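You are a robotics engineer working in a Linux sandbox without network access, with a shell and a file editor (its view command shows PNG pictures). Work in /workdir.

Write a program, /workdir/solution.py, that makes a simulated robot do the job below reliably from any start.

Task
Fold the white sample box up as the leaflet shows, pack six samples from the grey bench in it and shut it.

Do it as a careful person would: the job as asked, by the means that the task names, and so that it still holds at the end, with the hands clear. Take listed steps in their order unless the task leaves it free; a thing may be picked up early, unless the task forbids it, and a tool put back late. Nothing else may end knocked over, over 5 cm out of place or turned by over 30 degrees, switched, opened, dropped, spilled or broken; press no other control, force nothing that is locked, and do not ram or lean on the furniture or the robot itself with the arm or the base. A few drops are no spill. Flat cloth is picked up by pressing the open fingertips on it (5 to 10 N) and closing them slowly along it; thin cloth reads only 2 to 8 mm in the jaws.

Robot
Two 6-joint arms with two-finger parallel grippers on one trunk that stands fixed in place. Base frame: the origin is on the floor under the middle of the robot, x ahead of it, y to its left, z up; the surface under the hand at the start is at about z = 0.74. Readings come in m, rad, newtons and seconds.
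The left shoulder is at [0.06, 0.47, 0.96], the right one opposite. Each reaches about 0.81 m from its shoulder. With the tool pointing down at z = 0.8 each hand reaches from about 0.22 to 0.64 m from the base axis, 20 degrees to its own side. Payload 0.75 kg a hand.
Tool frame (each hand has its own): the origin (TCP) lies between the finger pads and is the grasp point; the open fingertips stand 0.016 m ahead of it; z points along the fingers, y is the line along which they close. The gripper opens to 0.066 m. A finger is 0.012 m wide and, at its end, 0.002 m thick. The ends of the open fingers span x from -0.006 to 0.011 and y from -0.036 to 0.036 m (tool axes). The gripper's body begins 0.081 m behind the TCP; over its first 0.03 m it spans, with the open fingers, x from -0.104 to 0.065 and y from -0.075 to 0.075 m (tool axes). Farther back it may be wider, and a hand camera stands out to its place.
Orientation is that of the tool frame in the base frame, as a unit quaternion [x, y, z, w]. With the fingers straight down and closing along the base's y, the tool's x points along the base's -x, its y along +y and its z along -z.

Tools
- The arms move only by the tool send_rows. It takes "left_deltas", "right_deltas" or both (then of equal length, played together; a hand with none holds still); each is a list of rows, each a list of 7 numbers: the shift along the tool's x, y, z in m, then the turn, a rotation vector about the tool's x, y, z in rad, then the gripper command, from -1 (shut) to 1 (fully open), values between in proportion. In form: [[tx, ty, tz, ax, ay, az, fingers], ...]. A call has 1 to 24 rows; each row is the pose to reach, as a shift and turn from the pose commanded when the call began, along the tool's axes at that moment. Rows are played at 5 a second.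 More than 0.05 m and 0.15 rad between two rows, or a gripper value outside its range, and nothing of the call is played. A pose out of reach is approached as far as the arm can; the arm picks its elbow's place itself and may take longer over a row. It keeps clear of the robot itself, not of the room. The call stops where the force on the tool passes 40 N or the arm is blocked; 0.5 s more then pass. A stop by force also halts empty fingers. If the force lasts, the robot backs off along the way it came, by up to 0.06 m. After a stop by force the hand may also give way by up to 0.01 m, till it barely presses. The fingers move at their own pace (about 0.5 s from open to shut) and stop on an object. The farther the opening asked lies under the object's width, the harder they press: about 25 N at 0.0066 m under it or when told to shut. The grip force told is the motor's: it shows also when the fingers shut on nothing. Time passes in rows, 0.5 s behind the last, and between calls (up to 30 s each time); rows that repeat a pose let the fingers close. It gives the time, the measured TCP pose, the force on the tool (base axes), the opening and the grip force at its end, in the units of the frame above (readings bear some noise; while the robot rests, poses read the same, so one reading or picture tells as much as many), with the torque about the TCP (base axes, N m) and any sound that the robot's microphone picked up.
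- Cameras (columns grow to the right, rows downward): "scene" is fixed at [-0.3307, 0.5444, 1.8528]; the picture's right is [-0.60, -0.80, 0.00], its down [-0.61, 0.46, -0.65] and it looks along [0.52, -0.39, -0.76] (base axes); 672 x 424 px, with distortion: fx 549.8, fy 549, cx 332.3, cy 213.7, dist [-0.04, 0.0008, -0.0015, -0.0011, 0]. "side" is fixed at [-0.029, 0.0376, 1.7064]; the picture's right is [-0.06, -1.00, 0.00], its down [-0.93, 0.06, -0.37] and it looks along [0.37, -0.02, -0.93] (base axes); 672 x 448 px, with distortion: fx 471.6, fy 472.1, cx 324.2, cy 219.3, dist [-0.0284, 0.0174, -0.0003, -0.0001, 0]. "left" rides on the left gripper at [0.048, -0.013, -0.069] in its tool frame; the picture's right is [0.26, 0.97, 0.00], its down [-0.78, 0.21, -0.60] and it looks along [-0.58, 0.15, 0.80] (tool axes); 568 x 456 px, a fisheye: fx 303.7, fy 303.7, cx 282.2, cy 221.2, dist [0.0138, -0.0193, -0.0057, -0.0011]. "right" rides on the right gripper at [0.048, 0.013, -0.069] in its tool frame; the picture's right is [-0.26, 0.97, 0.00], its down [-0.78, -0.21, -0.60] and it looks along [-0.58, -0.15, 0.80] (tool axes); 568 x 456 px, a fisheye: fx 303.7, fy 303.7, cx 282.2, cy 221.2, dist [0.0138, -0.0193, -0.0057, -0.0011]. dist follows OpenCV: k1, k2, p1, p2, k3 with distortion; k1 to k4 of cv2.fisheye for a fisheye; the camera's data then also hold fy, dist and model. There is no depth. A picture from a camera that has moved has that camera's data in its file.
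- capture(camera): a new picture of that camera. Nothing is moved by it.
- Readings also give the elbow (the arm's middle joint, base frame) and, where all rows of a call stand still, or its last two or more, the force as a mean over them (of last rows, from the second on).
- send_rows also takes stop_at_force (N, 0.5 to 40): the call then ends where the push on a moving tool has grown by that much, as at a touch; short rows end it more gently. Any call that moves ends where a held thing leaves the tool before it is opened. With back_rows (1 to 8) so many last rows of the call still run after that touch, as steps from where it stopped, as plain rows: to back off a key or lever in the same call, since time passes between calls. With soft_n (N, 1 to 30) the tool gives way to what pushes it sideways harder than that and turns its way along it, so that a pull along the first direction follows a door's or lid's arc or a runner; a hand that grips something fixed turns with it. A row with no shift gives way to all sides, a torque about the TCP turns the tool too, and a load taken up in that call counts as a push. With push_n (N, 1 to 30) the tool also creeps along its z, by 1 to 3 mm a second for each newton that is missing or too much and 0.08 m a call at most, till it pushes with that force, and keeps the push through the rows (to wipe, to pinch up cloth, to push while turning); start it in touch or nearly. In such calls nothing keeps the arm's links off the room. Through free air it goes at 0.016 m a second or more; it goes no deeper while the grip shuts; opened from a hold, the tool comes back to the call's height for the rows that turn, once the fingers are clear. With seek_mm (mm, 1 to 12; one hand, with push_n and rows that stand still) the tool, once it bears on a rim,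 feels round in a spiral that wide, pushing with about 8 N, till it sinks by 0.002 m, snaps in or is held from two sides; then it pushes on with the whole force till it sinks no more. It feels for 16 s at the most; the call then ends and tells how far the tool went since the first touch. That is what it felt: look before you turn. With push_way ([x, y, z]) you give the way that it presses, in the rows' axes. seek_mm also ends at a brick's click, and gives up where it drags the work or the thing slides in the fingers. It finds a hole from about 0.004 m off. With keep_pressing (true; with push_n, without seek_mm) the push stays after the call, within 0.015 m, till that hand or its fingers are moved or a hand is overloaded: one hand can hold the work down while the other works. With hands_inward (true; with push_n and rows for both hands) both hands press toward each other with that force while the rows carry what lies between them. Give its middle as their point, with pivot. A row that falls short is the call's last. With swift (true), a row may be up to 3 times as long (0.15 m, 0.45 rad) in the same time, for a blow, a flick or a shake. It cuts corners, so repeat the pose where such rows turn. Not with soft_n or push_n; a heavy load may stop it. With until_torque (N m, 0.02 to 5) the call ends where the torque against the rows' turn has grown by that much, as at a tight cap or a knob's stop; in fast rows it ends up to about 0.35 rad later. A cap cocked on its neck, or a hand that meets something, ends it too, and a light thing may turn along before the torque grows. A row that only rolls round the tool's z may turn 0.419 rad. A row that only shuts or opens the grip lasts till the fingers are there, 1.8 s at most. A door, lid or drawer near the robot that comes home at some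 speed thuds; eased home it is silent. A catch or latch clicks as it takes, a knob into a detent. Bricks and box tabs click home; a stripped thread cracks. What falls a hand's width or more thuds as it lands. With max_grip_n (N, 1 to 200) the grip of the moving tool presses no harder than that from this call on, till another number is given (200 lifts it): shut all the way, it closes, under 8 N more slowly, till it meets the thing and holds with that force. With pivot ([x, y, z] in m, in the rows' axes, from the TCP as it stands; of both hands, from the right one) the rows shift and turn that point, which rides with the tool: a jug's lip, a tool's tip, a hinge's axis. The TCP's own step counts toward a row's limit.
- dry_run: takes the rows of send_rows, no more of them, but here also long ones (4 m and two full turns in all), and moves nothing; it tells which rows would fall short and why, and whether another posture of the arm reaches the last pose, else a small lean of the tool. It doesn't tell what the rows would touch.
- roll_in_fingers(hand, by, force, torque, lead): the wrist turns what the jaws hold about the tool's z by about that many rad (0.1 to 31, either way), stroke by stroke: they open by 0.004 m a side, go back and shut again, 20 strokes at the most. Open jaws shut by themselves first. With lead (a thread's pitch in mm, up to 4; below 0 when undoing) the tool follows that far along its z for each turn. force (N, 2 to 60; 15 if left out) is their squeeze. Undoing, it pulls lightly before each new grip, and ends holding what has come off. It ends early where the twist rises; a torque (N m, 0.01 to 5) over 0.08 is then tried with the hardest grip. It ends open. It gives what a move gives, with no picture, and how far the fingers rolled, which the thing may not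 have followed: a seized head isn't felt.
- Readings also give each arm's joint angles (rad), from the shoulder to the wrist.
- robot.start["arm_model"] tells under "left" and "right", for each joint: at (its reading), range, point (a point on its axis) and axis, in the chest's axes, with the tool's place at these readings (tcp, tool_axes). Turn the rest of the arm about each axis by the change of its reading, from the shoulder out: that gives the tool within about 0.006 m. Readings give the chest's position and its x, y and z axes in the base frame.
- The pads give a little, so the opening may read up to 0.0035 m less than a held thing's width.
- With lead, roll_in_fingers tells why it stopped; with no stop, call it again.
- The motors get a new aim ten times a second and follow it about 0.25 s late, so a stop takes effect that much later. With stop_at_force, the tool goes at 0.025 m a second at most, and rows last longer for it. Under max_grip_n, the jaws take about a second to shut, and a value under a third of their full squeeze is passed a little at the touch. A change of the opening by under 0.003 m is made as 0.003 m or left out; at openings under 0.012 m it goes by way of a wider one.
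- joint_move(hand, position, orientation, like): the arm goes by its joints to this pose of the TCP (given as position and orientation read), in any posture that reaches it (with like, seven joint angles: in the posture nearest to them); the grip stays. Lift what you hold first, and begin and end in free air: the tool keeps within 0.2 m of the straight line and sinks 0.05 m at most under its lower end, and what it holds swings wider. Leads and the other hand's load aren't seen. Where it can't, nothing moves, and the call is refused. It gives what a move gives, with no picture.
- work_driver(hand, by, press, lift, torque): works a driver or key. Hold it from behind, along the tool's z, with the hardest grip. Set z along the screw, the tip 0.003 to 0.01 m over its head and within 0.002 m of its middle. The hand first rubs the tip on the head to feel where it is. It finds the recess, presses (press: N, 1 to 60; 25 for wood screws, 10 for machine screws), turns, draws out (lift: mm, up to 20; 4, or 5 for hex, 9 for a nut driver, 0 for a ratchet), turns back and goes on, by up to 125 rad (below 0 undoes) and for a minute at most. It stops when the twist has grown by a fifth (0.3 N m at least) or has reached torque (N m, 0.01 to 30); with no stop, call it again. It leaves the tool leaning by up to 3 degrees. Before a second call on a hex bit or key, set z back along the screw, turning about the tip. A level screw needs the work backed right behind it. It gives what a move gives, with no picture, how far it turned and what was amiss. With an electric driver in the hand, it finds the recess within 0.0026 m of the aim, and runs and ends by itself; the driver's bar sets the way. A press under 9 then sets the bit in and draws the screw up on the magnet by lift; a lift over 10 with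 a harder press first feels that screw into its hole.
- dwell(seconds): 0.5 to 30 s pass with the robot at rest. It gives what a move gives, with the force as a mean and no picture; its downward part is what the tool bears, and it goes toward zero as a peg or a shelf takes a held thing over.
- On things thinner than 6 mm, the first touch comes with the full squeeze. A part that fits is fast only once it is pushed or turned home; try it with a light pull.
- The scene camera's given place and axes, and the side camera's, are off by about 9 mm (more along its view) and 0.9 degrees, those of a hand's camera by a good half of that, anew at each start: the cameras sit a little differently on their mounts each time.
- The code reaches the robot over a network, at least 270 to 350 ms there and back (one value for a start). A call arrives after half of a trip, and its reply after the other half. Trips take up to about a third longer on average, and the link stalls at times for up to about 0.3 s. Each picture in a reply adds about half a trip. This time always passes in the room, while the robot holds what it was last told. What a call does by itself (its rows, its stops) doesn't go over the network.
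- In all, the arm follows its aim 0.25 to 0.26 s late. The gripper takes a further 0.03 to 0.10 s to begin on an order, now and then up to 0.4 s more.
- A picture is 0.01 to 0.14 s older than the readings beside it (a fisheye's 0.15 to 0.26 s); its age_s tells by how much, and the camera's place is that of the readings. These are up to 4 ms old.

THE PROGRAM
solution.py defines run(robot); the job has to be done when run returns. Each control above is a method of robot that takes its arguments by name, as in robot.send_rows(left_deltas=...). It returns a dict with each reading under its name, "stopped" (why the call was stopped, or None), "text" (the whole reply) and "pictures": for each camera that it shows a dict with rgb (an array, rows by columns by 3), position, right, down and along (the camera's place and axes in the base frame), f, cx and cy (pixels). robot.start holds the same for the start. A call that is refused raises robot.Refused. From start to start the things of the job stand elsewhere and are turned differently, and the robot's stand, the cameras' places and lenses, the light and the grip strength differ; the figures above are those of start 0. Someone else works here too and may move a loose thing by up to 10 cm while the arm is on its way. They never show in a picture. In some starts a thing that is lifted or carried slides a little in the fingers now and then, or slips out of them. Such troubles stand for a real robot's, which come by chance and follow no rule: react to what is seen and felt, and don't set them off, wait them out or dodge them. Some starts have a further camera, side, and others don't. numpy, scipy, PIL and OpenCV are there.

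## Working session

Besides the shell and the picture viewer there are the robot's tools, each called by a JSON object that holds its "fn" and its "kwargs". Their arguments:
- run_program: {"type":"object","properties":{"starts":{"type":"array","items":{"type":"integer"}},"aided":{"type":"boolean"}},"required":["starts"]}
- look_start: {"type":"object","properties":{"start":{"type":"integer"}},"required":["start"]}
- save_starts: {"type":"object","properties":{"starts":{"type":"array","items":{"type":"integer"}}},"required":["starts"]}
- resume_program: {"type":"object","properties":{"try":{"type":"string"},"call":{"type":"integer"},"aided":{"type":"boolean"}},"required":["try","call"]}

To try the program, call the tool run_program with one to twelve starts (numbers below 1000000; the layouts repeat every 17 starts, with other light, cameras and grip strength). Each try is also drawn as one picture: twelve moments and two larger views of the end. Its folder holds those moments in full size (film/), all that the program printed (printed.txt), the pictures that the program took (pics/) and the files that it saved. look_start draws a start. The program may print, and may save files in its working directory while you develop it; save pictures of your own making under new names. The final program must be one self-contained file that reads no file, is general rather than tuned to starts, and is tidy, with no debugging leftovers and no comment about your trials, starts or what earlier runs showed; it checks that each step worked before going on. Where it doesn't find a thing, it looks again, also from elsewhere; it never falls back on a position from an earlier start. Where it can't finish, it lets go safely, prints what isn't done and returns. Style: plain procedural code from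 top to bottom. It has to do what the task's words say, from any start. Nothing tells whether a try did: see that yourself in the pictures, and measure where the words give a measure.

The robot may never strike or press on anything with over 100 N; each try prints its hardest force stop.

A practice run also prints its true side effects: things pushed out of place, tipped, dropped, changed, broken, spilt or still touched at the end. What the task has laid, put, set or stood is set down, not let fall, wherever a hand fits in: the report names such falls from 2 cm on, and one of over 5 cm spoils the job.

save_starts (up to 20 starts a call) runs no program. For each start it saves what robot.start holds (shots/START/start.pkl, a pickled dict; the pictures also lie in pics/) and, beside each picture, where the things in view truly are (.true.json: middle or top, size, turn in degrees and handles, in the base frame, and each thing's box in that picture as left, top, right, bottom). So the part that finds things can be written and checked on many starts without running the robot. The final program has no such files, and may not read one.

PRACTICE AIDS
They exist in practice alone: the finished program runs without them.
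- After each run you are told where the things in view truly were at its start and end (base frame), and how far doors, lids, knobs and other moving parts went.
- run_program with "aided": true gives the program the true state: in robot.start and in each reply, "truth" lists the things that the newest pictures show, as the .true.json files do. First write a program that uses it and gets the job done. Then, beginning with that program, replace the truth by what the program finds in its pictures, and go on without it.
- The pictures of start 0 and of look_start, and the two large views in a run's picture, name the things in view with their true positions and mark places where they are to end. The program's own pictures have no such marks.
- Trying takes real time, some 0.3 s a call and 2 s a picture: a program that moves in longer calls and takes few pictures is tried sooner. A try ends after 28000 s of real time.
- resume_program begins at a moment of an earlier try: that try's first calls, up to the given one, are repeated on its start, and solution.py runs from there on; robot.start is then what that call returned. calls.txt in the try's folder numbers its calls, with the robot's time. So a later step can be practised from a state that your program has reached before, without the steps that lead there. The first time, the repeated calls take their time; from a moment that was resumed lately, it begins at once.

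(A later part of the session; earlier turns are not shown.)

```bash
cd /workdir && ls && wc -l src/*.py exp.py
```

```text
__pycache__
ba.py
build.sh
dev.py
errm.py
errm2.py
exp.py
exp_a.py
exp_trial.py
fing.py
flat.py
kin.py
lg.py
mont.py
mot0.py
off.py
ov.py
pics
res.py
runs
shots
solution.py
src
start0
t_cal.py
t_find.py
t_fric.py
t_kp.py
t_kp2.py
tmp
top.py
  214 src/a_geom.py
  224 src/b_see.py
   73 src/bb_find.py
  185 src/c_move.py
  399 src/d_job.py
  166 src/x_dev.py
  276 exp.py
 1537 total
```

```bash
cd /workdir && cat src/a_geom.py src/c_move.py
```

```text
"""Fold the sample box as its leaflet shows, pack the six samples in it and shut it."""
import re

import cv2
import numpy as np
from scipy import ndimage
from scipy.spatial.transform import Rotation

HANDS = ("left", "right")
BENCH = 0.74
CARD = 0.003
MM = 0.001
X, Y, Z = np.eye(3)
S = {}


class Stuck(Exception):
    """A step that could not be finished."""


# ---------------------------------------------------------------- frames

def turn(axis, degrees):
    return Rotation.from_rotvec(np.radians(degrees) * np.asarray(axis, float)).as_matrix()


def frame(R=np.eye(3), p=(0, 0, 0)):
    T = np.eye(4)
    T[:3, :3], T[:3, 3] = R, p
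    return T


def inv(T):
    return frame(T[:3, :3].T, -T[:3, :3].T @ T[:3, 3])


def put(T, points):
    return np.asarray(points, float) @ T[:3, :3].T + T[:3, 3]


def unit(v):
    return np.asarray(v, float) / (np.linalg.norm(v, axis=-1, keepdims=True) + 1e-12)


def spin(v):
    return cv2.Rodrigues(np.array(v, float))[0]


def rotvec(R):
    return Rotation.from_matrix(R).as_rotvec()


def small(e):
    """The frame of a rotation vector and a shift."""
    return frame(spin(e[:3]), e[3:])


def about(point, axis, degrees):
    R = turn(axis, degrees)
    return frame(R, point - R @ point)


def shifted(T, by):
    return frame(T[:3, :3], T[:3, 3] + by)


def blend(A, B, t):
    return frame(A[:3, :3] @ spin(t * rotvec(A[:3, :3].T @ B[:3, :3])), A[:3, 3] * (1 - t) + B[:3, 3] * t)


def twists(T):
    """The six motions of a frame about and along its own axes, as columns (turn, speed at the origin)."""
    axes = T[:3, :3].T
    return np.r_[np.c_[axes, np.cross(T[:3, 3], axes)], np.c_[0 * axes, axes]].T


# ---------------------------------------------------------------- arms

SIGN = {"left": np.array([-1, 1, 1, -1, 1, -1.0]), "right": np.ones(6)}
SHOULDER = {"left": np.array([0.06, 0.47, 0.96]), "right": np.array([0.06, -0.47, 0.96])}
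LOW = np.array([-3.05, -1.81, 0.2, -3.05, -1.83, -3.05])
HIGH = np.array([3.05, 1.22, 3.1, 3.05, 2.19, 3.05])
FLANGE = frame([[0, 0, 1], [0, 1, 0], [-1, 0, 0]], [0.1998, 0, 0])
AXES = (Z, Y, Y, X, Y, X)
LINKS = (np.eye(4), frame(turn(Y, -90), [0.06, 0, 0.3]), frame(p=[0.3, 0, 0]), np.eye(4), np.eye(4), FLANGE)
GIVE = np.array([0.012, 0.0038, 0.0044, 0.03, 0.02, 0.05])
TIP = np.array([0.0035, 0, 0.016])
JAW = 0.066


def chain(hand, q, errors=np.zeros(42)):
    """The frames before each joint and that of the tool; each carries six small errors."""
    T, frames = frame(p=SHOULDER[hand]), []
    for j, angle in enumerate(q * SIGN[hand]):
        T = T @ small(errors[6 * j:6 * j + 6])
        frames.append(T)
        T = T @ frame(spin(AXES[j] * angle)) @ LINKS[j]
    return frames + [T @ small(errors[36:42])]


def joints_for(hand, T, like=None):
    """Joint angles for a tool pose (the nearest stretch if out of reach); the wrist is turned as in `like`."""
    R = T[:3, :3] @ FLANGE[:3, :3].T
    w = T[:3, 3] - R[:, 0] * FLANGE[0, 3] - SHOULDER[hand]
    upper, crook = np.hypot(0.06, 0.3), np.arctan2(0.06, 0.3)
    d = np.clip(np.linalg.norm(w), 0.02, upper + 0.29999)
    waist = np.arctan2(w[1], w[0])
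    lift = np.arctan2(np.hypot(w[0], w[1]), w[2]) - np.arccos((upper ** 2 + d * d - 0.09) / (2 * upper * d)) - crook
    elbow = np.pi - np.arccos((upper ** 2 + 0.09 - d * d) / (0.6 * upper)) + crook
    M = (spin(Z * waist) @ spin(Y * (lift + elbow - np.pi / 2))).T @ R
    roll, pitch, twist = np.arctan2(M[1, 0], -M[2, 0]), np.arccos(np.clip(M[0, 0], -1, 1)), np.arctan2(M[0, 1], M[0, 2])
    q = np.array([waist, lift, elbow, roll, pitch, twist]) * SIGN[hand]
    flipped = q - np.pi * np.sign(q) * [0, 0, 0, 1, 0, 1] - 2 * q * [0, 0, 0, 0, 1, 0]
    return q if like is None or abs(q - like).sum() <= abs(flipped - like).sum() else flipped


def slack(q):
    """How far the joints are from their nearest limit, in rad."""
    return min((q - LOW).min(), (HIGH - q).min())


# ---------------------------------------------------------------- the box (mm, as it lies flat)

def mirrored(points):
    return [(-x, y) for x, y in points[::-1]]


def symmetric(points):
    return points + mirrored(points)


SIDE = [(96.5, -78.5), (141.4, -78.5), (141.4, 78.5), (96.5, 78.5)]
FRONT_EAR = [(99.5, -135.6), (130.1, -135.6), (139.5, -117.1), (139.5, -78.5), (99.5, -78.5)]
BACK_EAR = [(99.5, 78.5), (139.4, 78.5), (139.4, 111), (129.3, 130.8), (99.5, 130.8)]
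WING = [(92.5, 133.9), (100.3, 136.7), (109.4, 143.6), (118.4, 155.4), (128.7, 174.6), (128.7, 258.4), (92.5, 272.5)]
# name: parent, a point of the crease, its axis, the outline
PANELS = {
    "base": (None, (0, 0), Z, symmetric([(96.5, -81.5), (96.5, 81.5)])),
    "left side": ("base", (-96.5, 0), Y, mirrored(SIDE)),
    "right side": ("base", (96.5, 0), -Y, SIDE),
    "left front ear": ("left side", (0, -78.5), -X, mirrored(FRONT_EAR)),
    "right front ear": ("right side", (0, -78.5), -X, FRONT_EAR),
    "left back ear": ("left side", (0, 78.5), X, mirrored(BACK_EAR)),
    "right back ear": ("right side", (0, 78.5), X, BACK_EAR),
    "front wall": ("base", (0, -81.5), -X, symmetric([(97.5, -126.5), (97.5, -81.5)])),
    "wall top": ("front wall", (0, -126.5), -X, symmetric([(94, -133.5), (94, -126.5)])),
    "inner wall": ("wall top", (0, -133.5), -X, symmetric([(90.8, -175.5), (93.6, -133.5)])),
    "back wall": ("base", (0, 81.5), X, symmetric([(96.5, 81.5), (96.5, 126.5)])),
    "lid": ("back wall", (0, 126.5), X, symmetric([(92.5, 126.5), (92.5, 279.5)])),
    "left lid wing": ("lid", (-92.5, 0), Y, mirrored(WING)),
    "right lid wing": ("lid", (92.5, 0), -Y, WING),
    "lid flap": ("lid", (0, 279.5), X, symmetric([(87, 279.5), (75.4, 315.6)])),
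}
NAMES = list(PANELS)
FOLDS = NAMES[1:]


def crease(name):
    """A point of the crease and its axis, in the flat blank."""
    _, (x, y), axis, _ = PANELS[name]
    return np.array([x * MM, y * MM, CARD / 2]), axis


def panel_frames(base, angles):
    """Where each panel has carried the flat blank's frame; angles in degrees by name."""
    frames = {"base": base}
    for name in FOLDS:
        frames[name] = frames[PANELS[name][0]] @ about(*crease(name), angles[name])
    return frames


def hangs_on(name, fold):
    return name is not None and (name == fold or hangs_on(PANELS[name][0], fold))


def rim_points():
    """Points along every panel's outline: panel, place, outward normal, and whether they lie on a crease."""
    rows = []
    for index, name in enumerate(NAMES):
        corners = np.array(PANELS[name][3]) * MM
        creases = [crease(n) for n in FOLDS if name in (n, PANELS[n][0])]
        for a, b in zip(corners, np.roll(corners, -1, 0)):
            length = np.linalg.norm(b - a)
            way = (b - a) / length
            for s in np.linspace(0.0025, length - 0.0025, int(length / 0.005)) if length > 0.008 else []:
                p = np.r_[a + way * s, CARD / 2]
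                joined = any(np.linalg.norm(np.cross(p - c, axis)) < 1e-4 for c, axis in creases)
                if name == "inner wall" and p[1] < -0.175:
                    if min(abs(abs(p[0]) - 0.0345), abs(abs(p[0]) - 0.0705)) < 0.003:
                        continue
                    p[1] -= CARD * (0.0345 < abs(p[0]) < 0.0705)
                rows.append([index, *p, way[1], -way[0], 0, joined])
    rows = np.array(rows)
    return rows[:, 0].astype(int), rows[:, 1:4], rows[:, 4:7], rows[:, 7] > 0


RIM_PANEL, RIM_PLACE, RIM_NORMAL, RIM_CREASE = rim_points()
CARRIES = np.array([[hangs_on(name, fold) for fold in FOLDS] for name in NAMES])


def first_hit(frames, eye, ways, skip=None):
    """For rays from the eye: the distance to the first panel met (inf if none) and its index."""
    best, which = np.full(len(ways), np.inf), np.full(len(ways), -1)
    for index, name in enumerate(NAMES):
        T = frames[name]
        o, d = put(inv(T), eye), ways @ T[:3, :3]
        t = (CARD / 2 - o[2]) / (d[:, 2] + 1e-12)
        at = o[:2] + t[:, None] * d[:, :2]
        corners = np.array(PANELS[name][3]) * MM
        edges = np.roll(corners, -1, 0) - corners
        inside = ((at[:, None, 1] - corners[:, 1]) * edges[:, 0] >= (at[:, None, 0] - corners[:, 0]) * edges[:, 1]).all(1)
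        nearer = inside & (t > 0) & (t < best) & (skip != index)
        best[nearer], which[nearer] = t[nearer], index
    return best, which


# ---------------------------------------------------------------- moving

def joint_lags(hand, q):
    """How far each joint sags under the arm's weight, and how far its friction holds it back, in rad."""
    frames = chain(hand, q)
    points = np.array([frames[1][:3, 3], frames[2][:3, 3], frames[4][:3, 3], put(frames[6], [-0.015, 0, -0.1])])
    weights = np.array([4.0, 6.1, 6.9, 6.1])
    load = np.zeros(6)
    for j, first in ((1, 0), (2, 1), (3, 3), (4, 3)):
        load[j] = np.cross(weights[first:] @ (points[first:] - frames[j][:3, 3]), -Z) @ frames[j][:3, :3] @ AXES[j] * SIGN[hand][j]
    return load * [0, 0.0026, 0.0025, 0.012, 0.012, 0], [0.0035, 0.003, 0.004, 0.002, 0.002, 0.005] + abs(load) * [0, 0.0013, 0.0013, 0, 0, 0]


def note(reply):
    S["reply"] = reply
    for hand in HANDS:
        q = np.delete(reply[hand + "_joint angles"], 2)
        S["q"][hand] = joints_for(hand, frame(chain(hand, q)[-1][:3, :3], reply[hand + "_position"] + S["tcp_fix"][hand] @ chain(hand, q)[-1][:3, :3].T), q)
    return reply


def begin(robot):
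    start = robot.start
    S.update(robot=robot, q={}, aim={}, goal={}, drag={}, strain={}, mount={}, tcp_fix={}, opening={}, pins={}, adrift=set(HANDS))
    begin_estimate()
    for hand in HANDS:
        model = start["arm_model"][hand]
        q = np.delete(model["at"], 2)
        T = chain(hand, q)[-1]
        S["mount"][hand] = inv(T) @ given_pose(start["pictures"][hand])
        S["tcp_fix"][hand] = (T[:3, 3] - model["tcp"] - start["chest position"]) @ T[:3, :3]
        S["q"][hand], S["goal"][hand], S["opening"][hand] = q, q, JAW
        S["drag"][hand] = S["strain"][hand] = np.zeros(6)
    S["reply"] = start


def solve(hand, T, like):
    """The joint readings at which the tool truly is at T."""
    q = joints_for(hand, T, like)
    for _ in range(3):
        q = joints_for(hand, T @ inv(true_tool(hand, q)) @ chain(hand, q)[-1], q)
    return q


def where(hand):
    return true_tool(hand, S["q"][hand])


def meant(hand):
    return true_tool(hand, S["goal"][hand])


def told(hand, q):
    """The pose to command for joint angles q."""
    return chain(hand, q)[-1] @ frame(p=-S["tcp_fix"][hand])


def swing(hand, T):
    """Go to T by the joints, through free air. After this the commanded pose is known exactly."""
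    q = solve(hand, T, S["goal"][hand])
    aim = told(hand, q - joint_lags(hand, q)[0])
    S["adrift"].discard(hand)
    note(S["robot"].joint_move(hand=hand, position=aim[:3, 3].tolist(), like=np.insert(q, 2, 0).tolist(),
                               orientation=Rotation.from_matrix(aim[:3, :3]).as_quat().tolist()))
    S["aim"][hand], S["goal"][hand], S["drag"][hand], S["strain"][hand] = aim, q, np.zeros(6), np.zeros(6)


def between(A, B, step=0.025, degrees=6):
    count = int(max(np.linalg.norm(B[:3, 3] - A[:3, 3]) / step, np.degrees(np.linalg.norm(rotvec(A[:3, :3].T @ B[:3, :3]))) / degrees)) + 1
    return [blend(A, B, (k + 1) / count) for k in range(count)]


def row(T, opening=None, force=None, at=None):
    """One row: the tool's true pose, the jaws' opening, and a force that the hand is to exert at a point."""
    return T, opening, np.zeros(6) if force is None else np.r_[np.cross(put(T, TIP) if at is None else at, force), force]


def command(hand, T, opening, wrench):
    """The pose and grip to command for a row. It leads the joints' sag and friction, and the force asked for."""
    q = solve(hand, T, S["goal"][hand])
    strain = GIVE * SIGN[hand] * [wrench @ twists(F)[:, :3] @ axis for F, axis in zip(chain(hand, q), AXES)]
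    S["drag"][hand] = np.clip(S["drag"][hand] + (q + strain - S["goal"][hand] - S["strain"][hand]) / 0.002, -1, 1)
    S["goal"][hand], S["strain"][hand] = q, strain
    S["opening"][hand] = S["opening"][hand] if opening is None else opening
    sag, friction = joint_lags(hand, q)
    return told(hand, q + strain - sag + 0.9 * friction * S["drag"][hand]), np.clip(2 * S["opening"][hand] / JAW - 1, -1, 1)


def play(paths, **options):
    """Play rows, {hand: [row, ...]}, while a hand that pins keeps pressing. False if the robot stopped short."""
    steps, last = [], dict(S["aim"])
    for k in range(max(len(path) for path in paths.values())):
        aims = {hand: command(hand, *path[min(k, len(path) - 1)]) for hand, path in paths.items()}
        parts = max(len(between(last[hand], aim, 0.048, 8.4)) for hand, (aim, _) in aims.items())
        steps += [dict(S["pins"], **{hand: (blend(last[hand], aim, (i + 1) / parts), grip) for hand, (aim, grip) in aims.items()}) for i in range(parts)]
        last = {hand: aim for hand, (aim, _) in aims.items()}
    while steps:
        now, steps, rows = steps[:24], steps[24:], {}
        for hand in now[0]:
            deltas = [(inv(S["aim"][hand]) @ step[hand][0], step[hand][1]) for step in now]
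            rows[hand + "_deltas"] = [[*D[:3, 3].tolist(), *rotvec(D[:3, :3]).tolist(), float(grip)] for D, grip in deltas]
            S["aim"][hand] = now[-1][hand][0]
        reply = note(S["robot"].send_rows(**rows, **options))
        if reply["stopped"] or any("out of reach" in key for key in reply):
            for hand in HANDS if reply["stopped"] else paths:
                S["aim"][hand] = told(hand, S["q"][hand] - joint_lags(hand, S["q"][hand])[0])
                S["adrift"].add(hand)
            if "left the tool" not in str(reply["stopped"]):
                for hand in set(HANDS) - set(S["pins"]):
                    S["goal"][hand], S["strain"][hand] = S["q"][hand], np.zeros(6)
                return False
            steps = now[max(0, int(re.search(r"row (\d+)", reply["text"]).group(1)) - 2):] + steps
    return True


def move(hand, T, opening=None, step=0.025, **options):
    return play({hand: [row(pose, opening) for pose in between(meant(hand), T, step)]}, **options)


def settle(hand, T, within=0.0008, tries=3):
    """Bring the fingertips to T against the joints' friction."""
    for _ in range(tries):
        if np.linalg.norm(put(where(hand), TIP) - put(T, TIP)) < within:
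            break
        q = solve(hand, T, S["goal"][hand])
        miss = q - S["q"][hand]
        sag, friction = joint_lags(hand, q)
        lead = joints_for(hand, S["aim"][hand] @ frame(p=S["tcp_fix"][hand]), q) - S["q"][hand] + sag
        way = np.sign(miss) * (abs(miss) > 0.0008)
        lead = np.where(way == 0, lead, way * np.maximum(lead * way, 0.8 * friction))
        aim = told(hand, q - sag + lead)
        delta = inv(S["aim"][hand]) @ aim
        row = np.r_[delta[:3, 3], rotvec(delta[:3, :3]), np.clip(2 * S["opening"][hand] / JAW - 1, -1, 1)].tolist()
        S["aim"][hand], S["goal"][hand], S["drag"][hand] = aim, q, np.clip(lead / friction, -1, 1)
        note(S["robot"].send_rows(**{hand + "_deltas": [row, row]}))


def picture(name):
    return prepare(name, S["robot"].capture(camera=name)["pictures"][name])


def pose_at(point, along, closing):
    """The tool pose with the middle of its fingertips at a point, its fingers and its jaws in these directions."""
    z = unit(along)
    y = unit(np.asarray(closing, float) - z * np.dot(closing, z))
    R = np.array([np.cross(y, z), y, z]).T
    return frame(R, point - R @ TIP)


def view_pose(hand, target, distance, along, closing):
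    """The tool pose whose camera has the target a little above the middle of its picture."""
    R = pose_at(target, along, closing)[:3, :3]
    return frame(R, target - R @ (S["mount"][hand][:3, 3] + distance * unit(S["mount"][hand][:3, :3] @ [0, -0.25, 1])))


def finger_at(point, along, closing, opening):
    """The tool pose with the inner edge of one fingertip at a point; the other finger lies toward `closing`."""
    T = pose_at(point, along, closing)
    return shifted(T, T[:3, 1] * opening / 2)


def flipped(T, stalk):
    """The same grip, turned so that the side with the long camera stalk faces that way."""
    if T[:3, 0] @ stalk <= 0:
        return T
    return pose_at(put(T, TIP), T[:3, 2], -T[:3, 1])


def travel(hand, T, opening=None, height=0.09):
    """Up, across by the joints with the fingertips at least this high, and down to T."""
    start = meant(hand)
    up, over = (shifted(P, Z * max(0, BENCH + height - put(P, TIP)[2])) for P in (start, T))
    a, b = solve(hand, up, S["goal"][hand]), solve(hand, over, None)
    across = [true_tool(hand, q) for q in np.linspace(a, b, 13)]
    count = max(len(between(P, Q, 0.04 / 12, 7.5 / 12)) for P, Q in zip(across, across[1:]))
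    across = [true_tool(hand, q) for q in np.linspace(a, b, count + 1)[1:]]
    across = [shifted(P, Z * max(0, BENCH + height - put(P, TIP)[2])) for P in across]
    rows = [row(P) for P in between(start, up, 0.02)]
    if hand in S["adrift"] and play({hand: rows}):
        swing(hand, up)
        rows = []
    if not play({hand: rows + [row(P, opening) for P in across + between(over, T, 0.02)]}):
        raise Stuck(f"the {hand} hand was stopped on its way")
```

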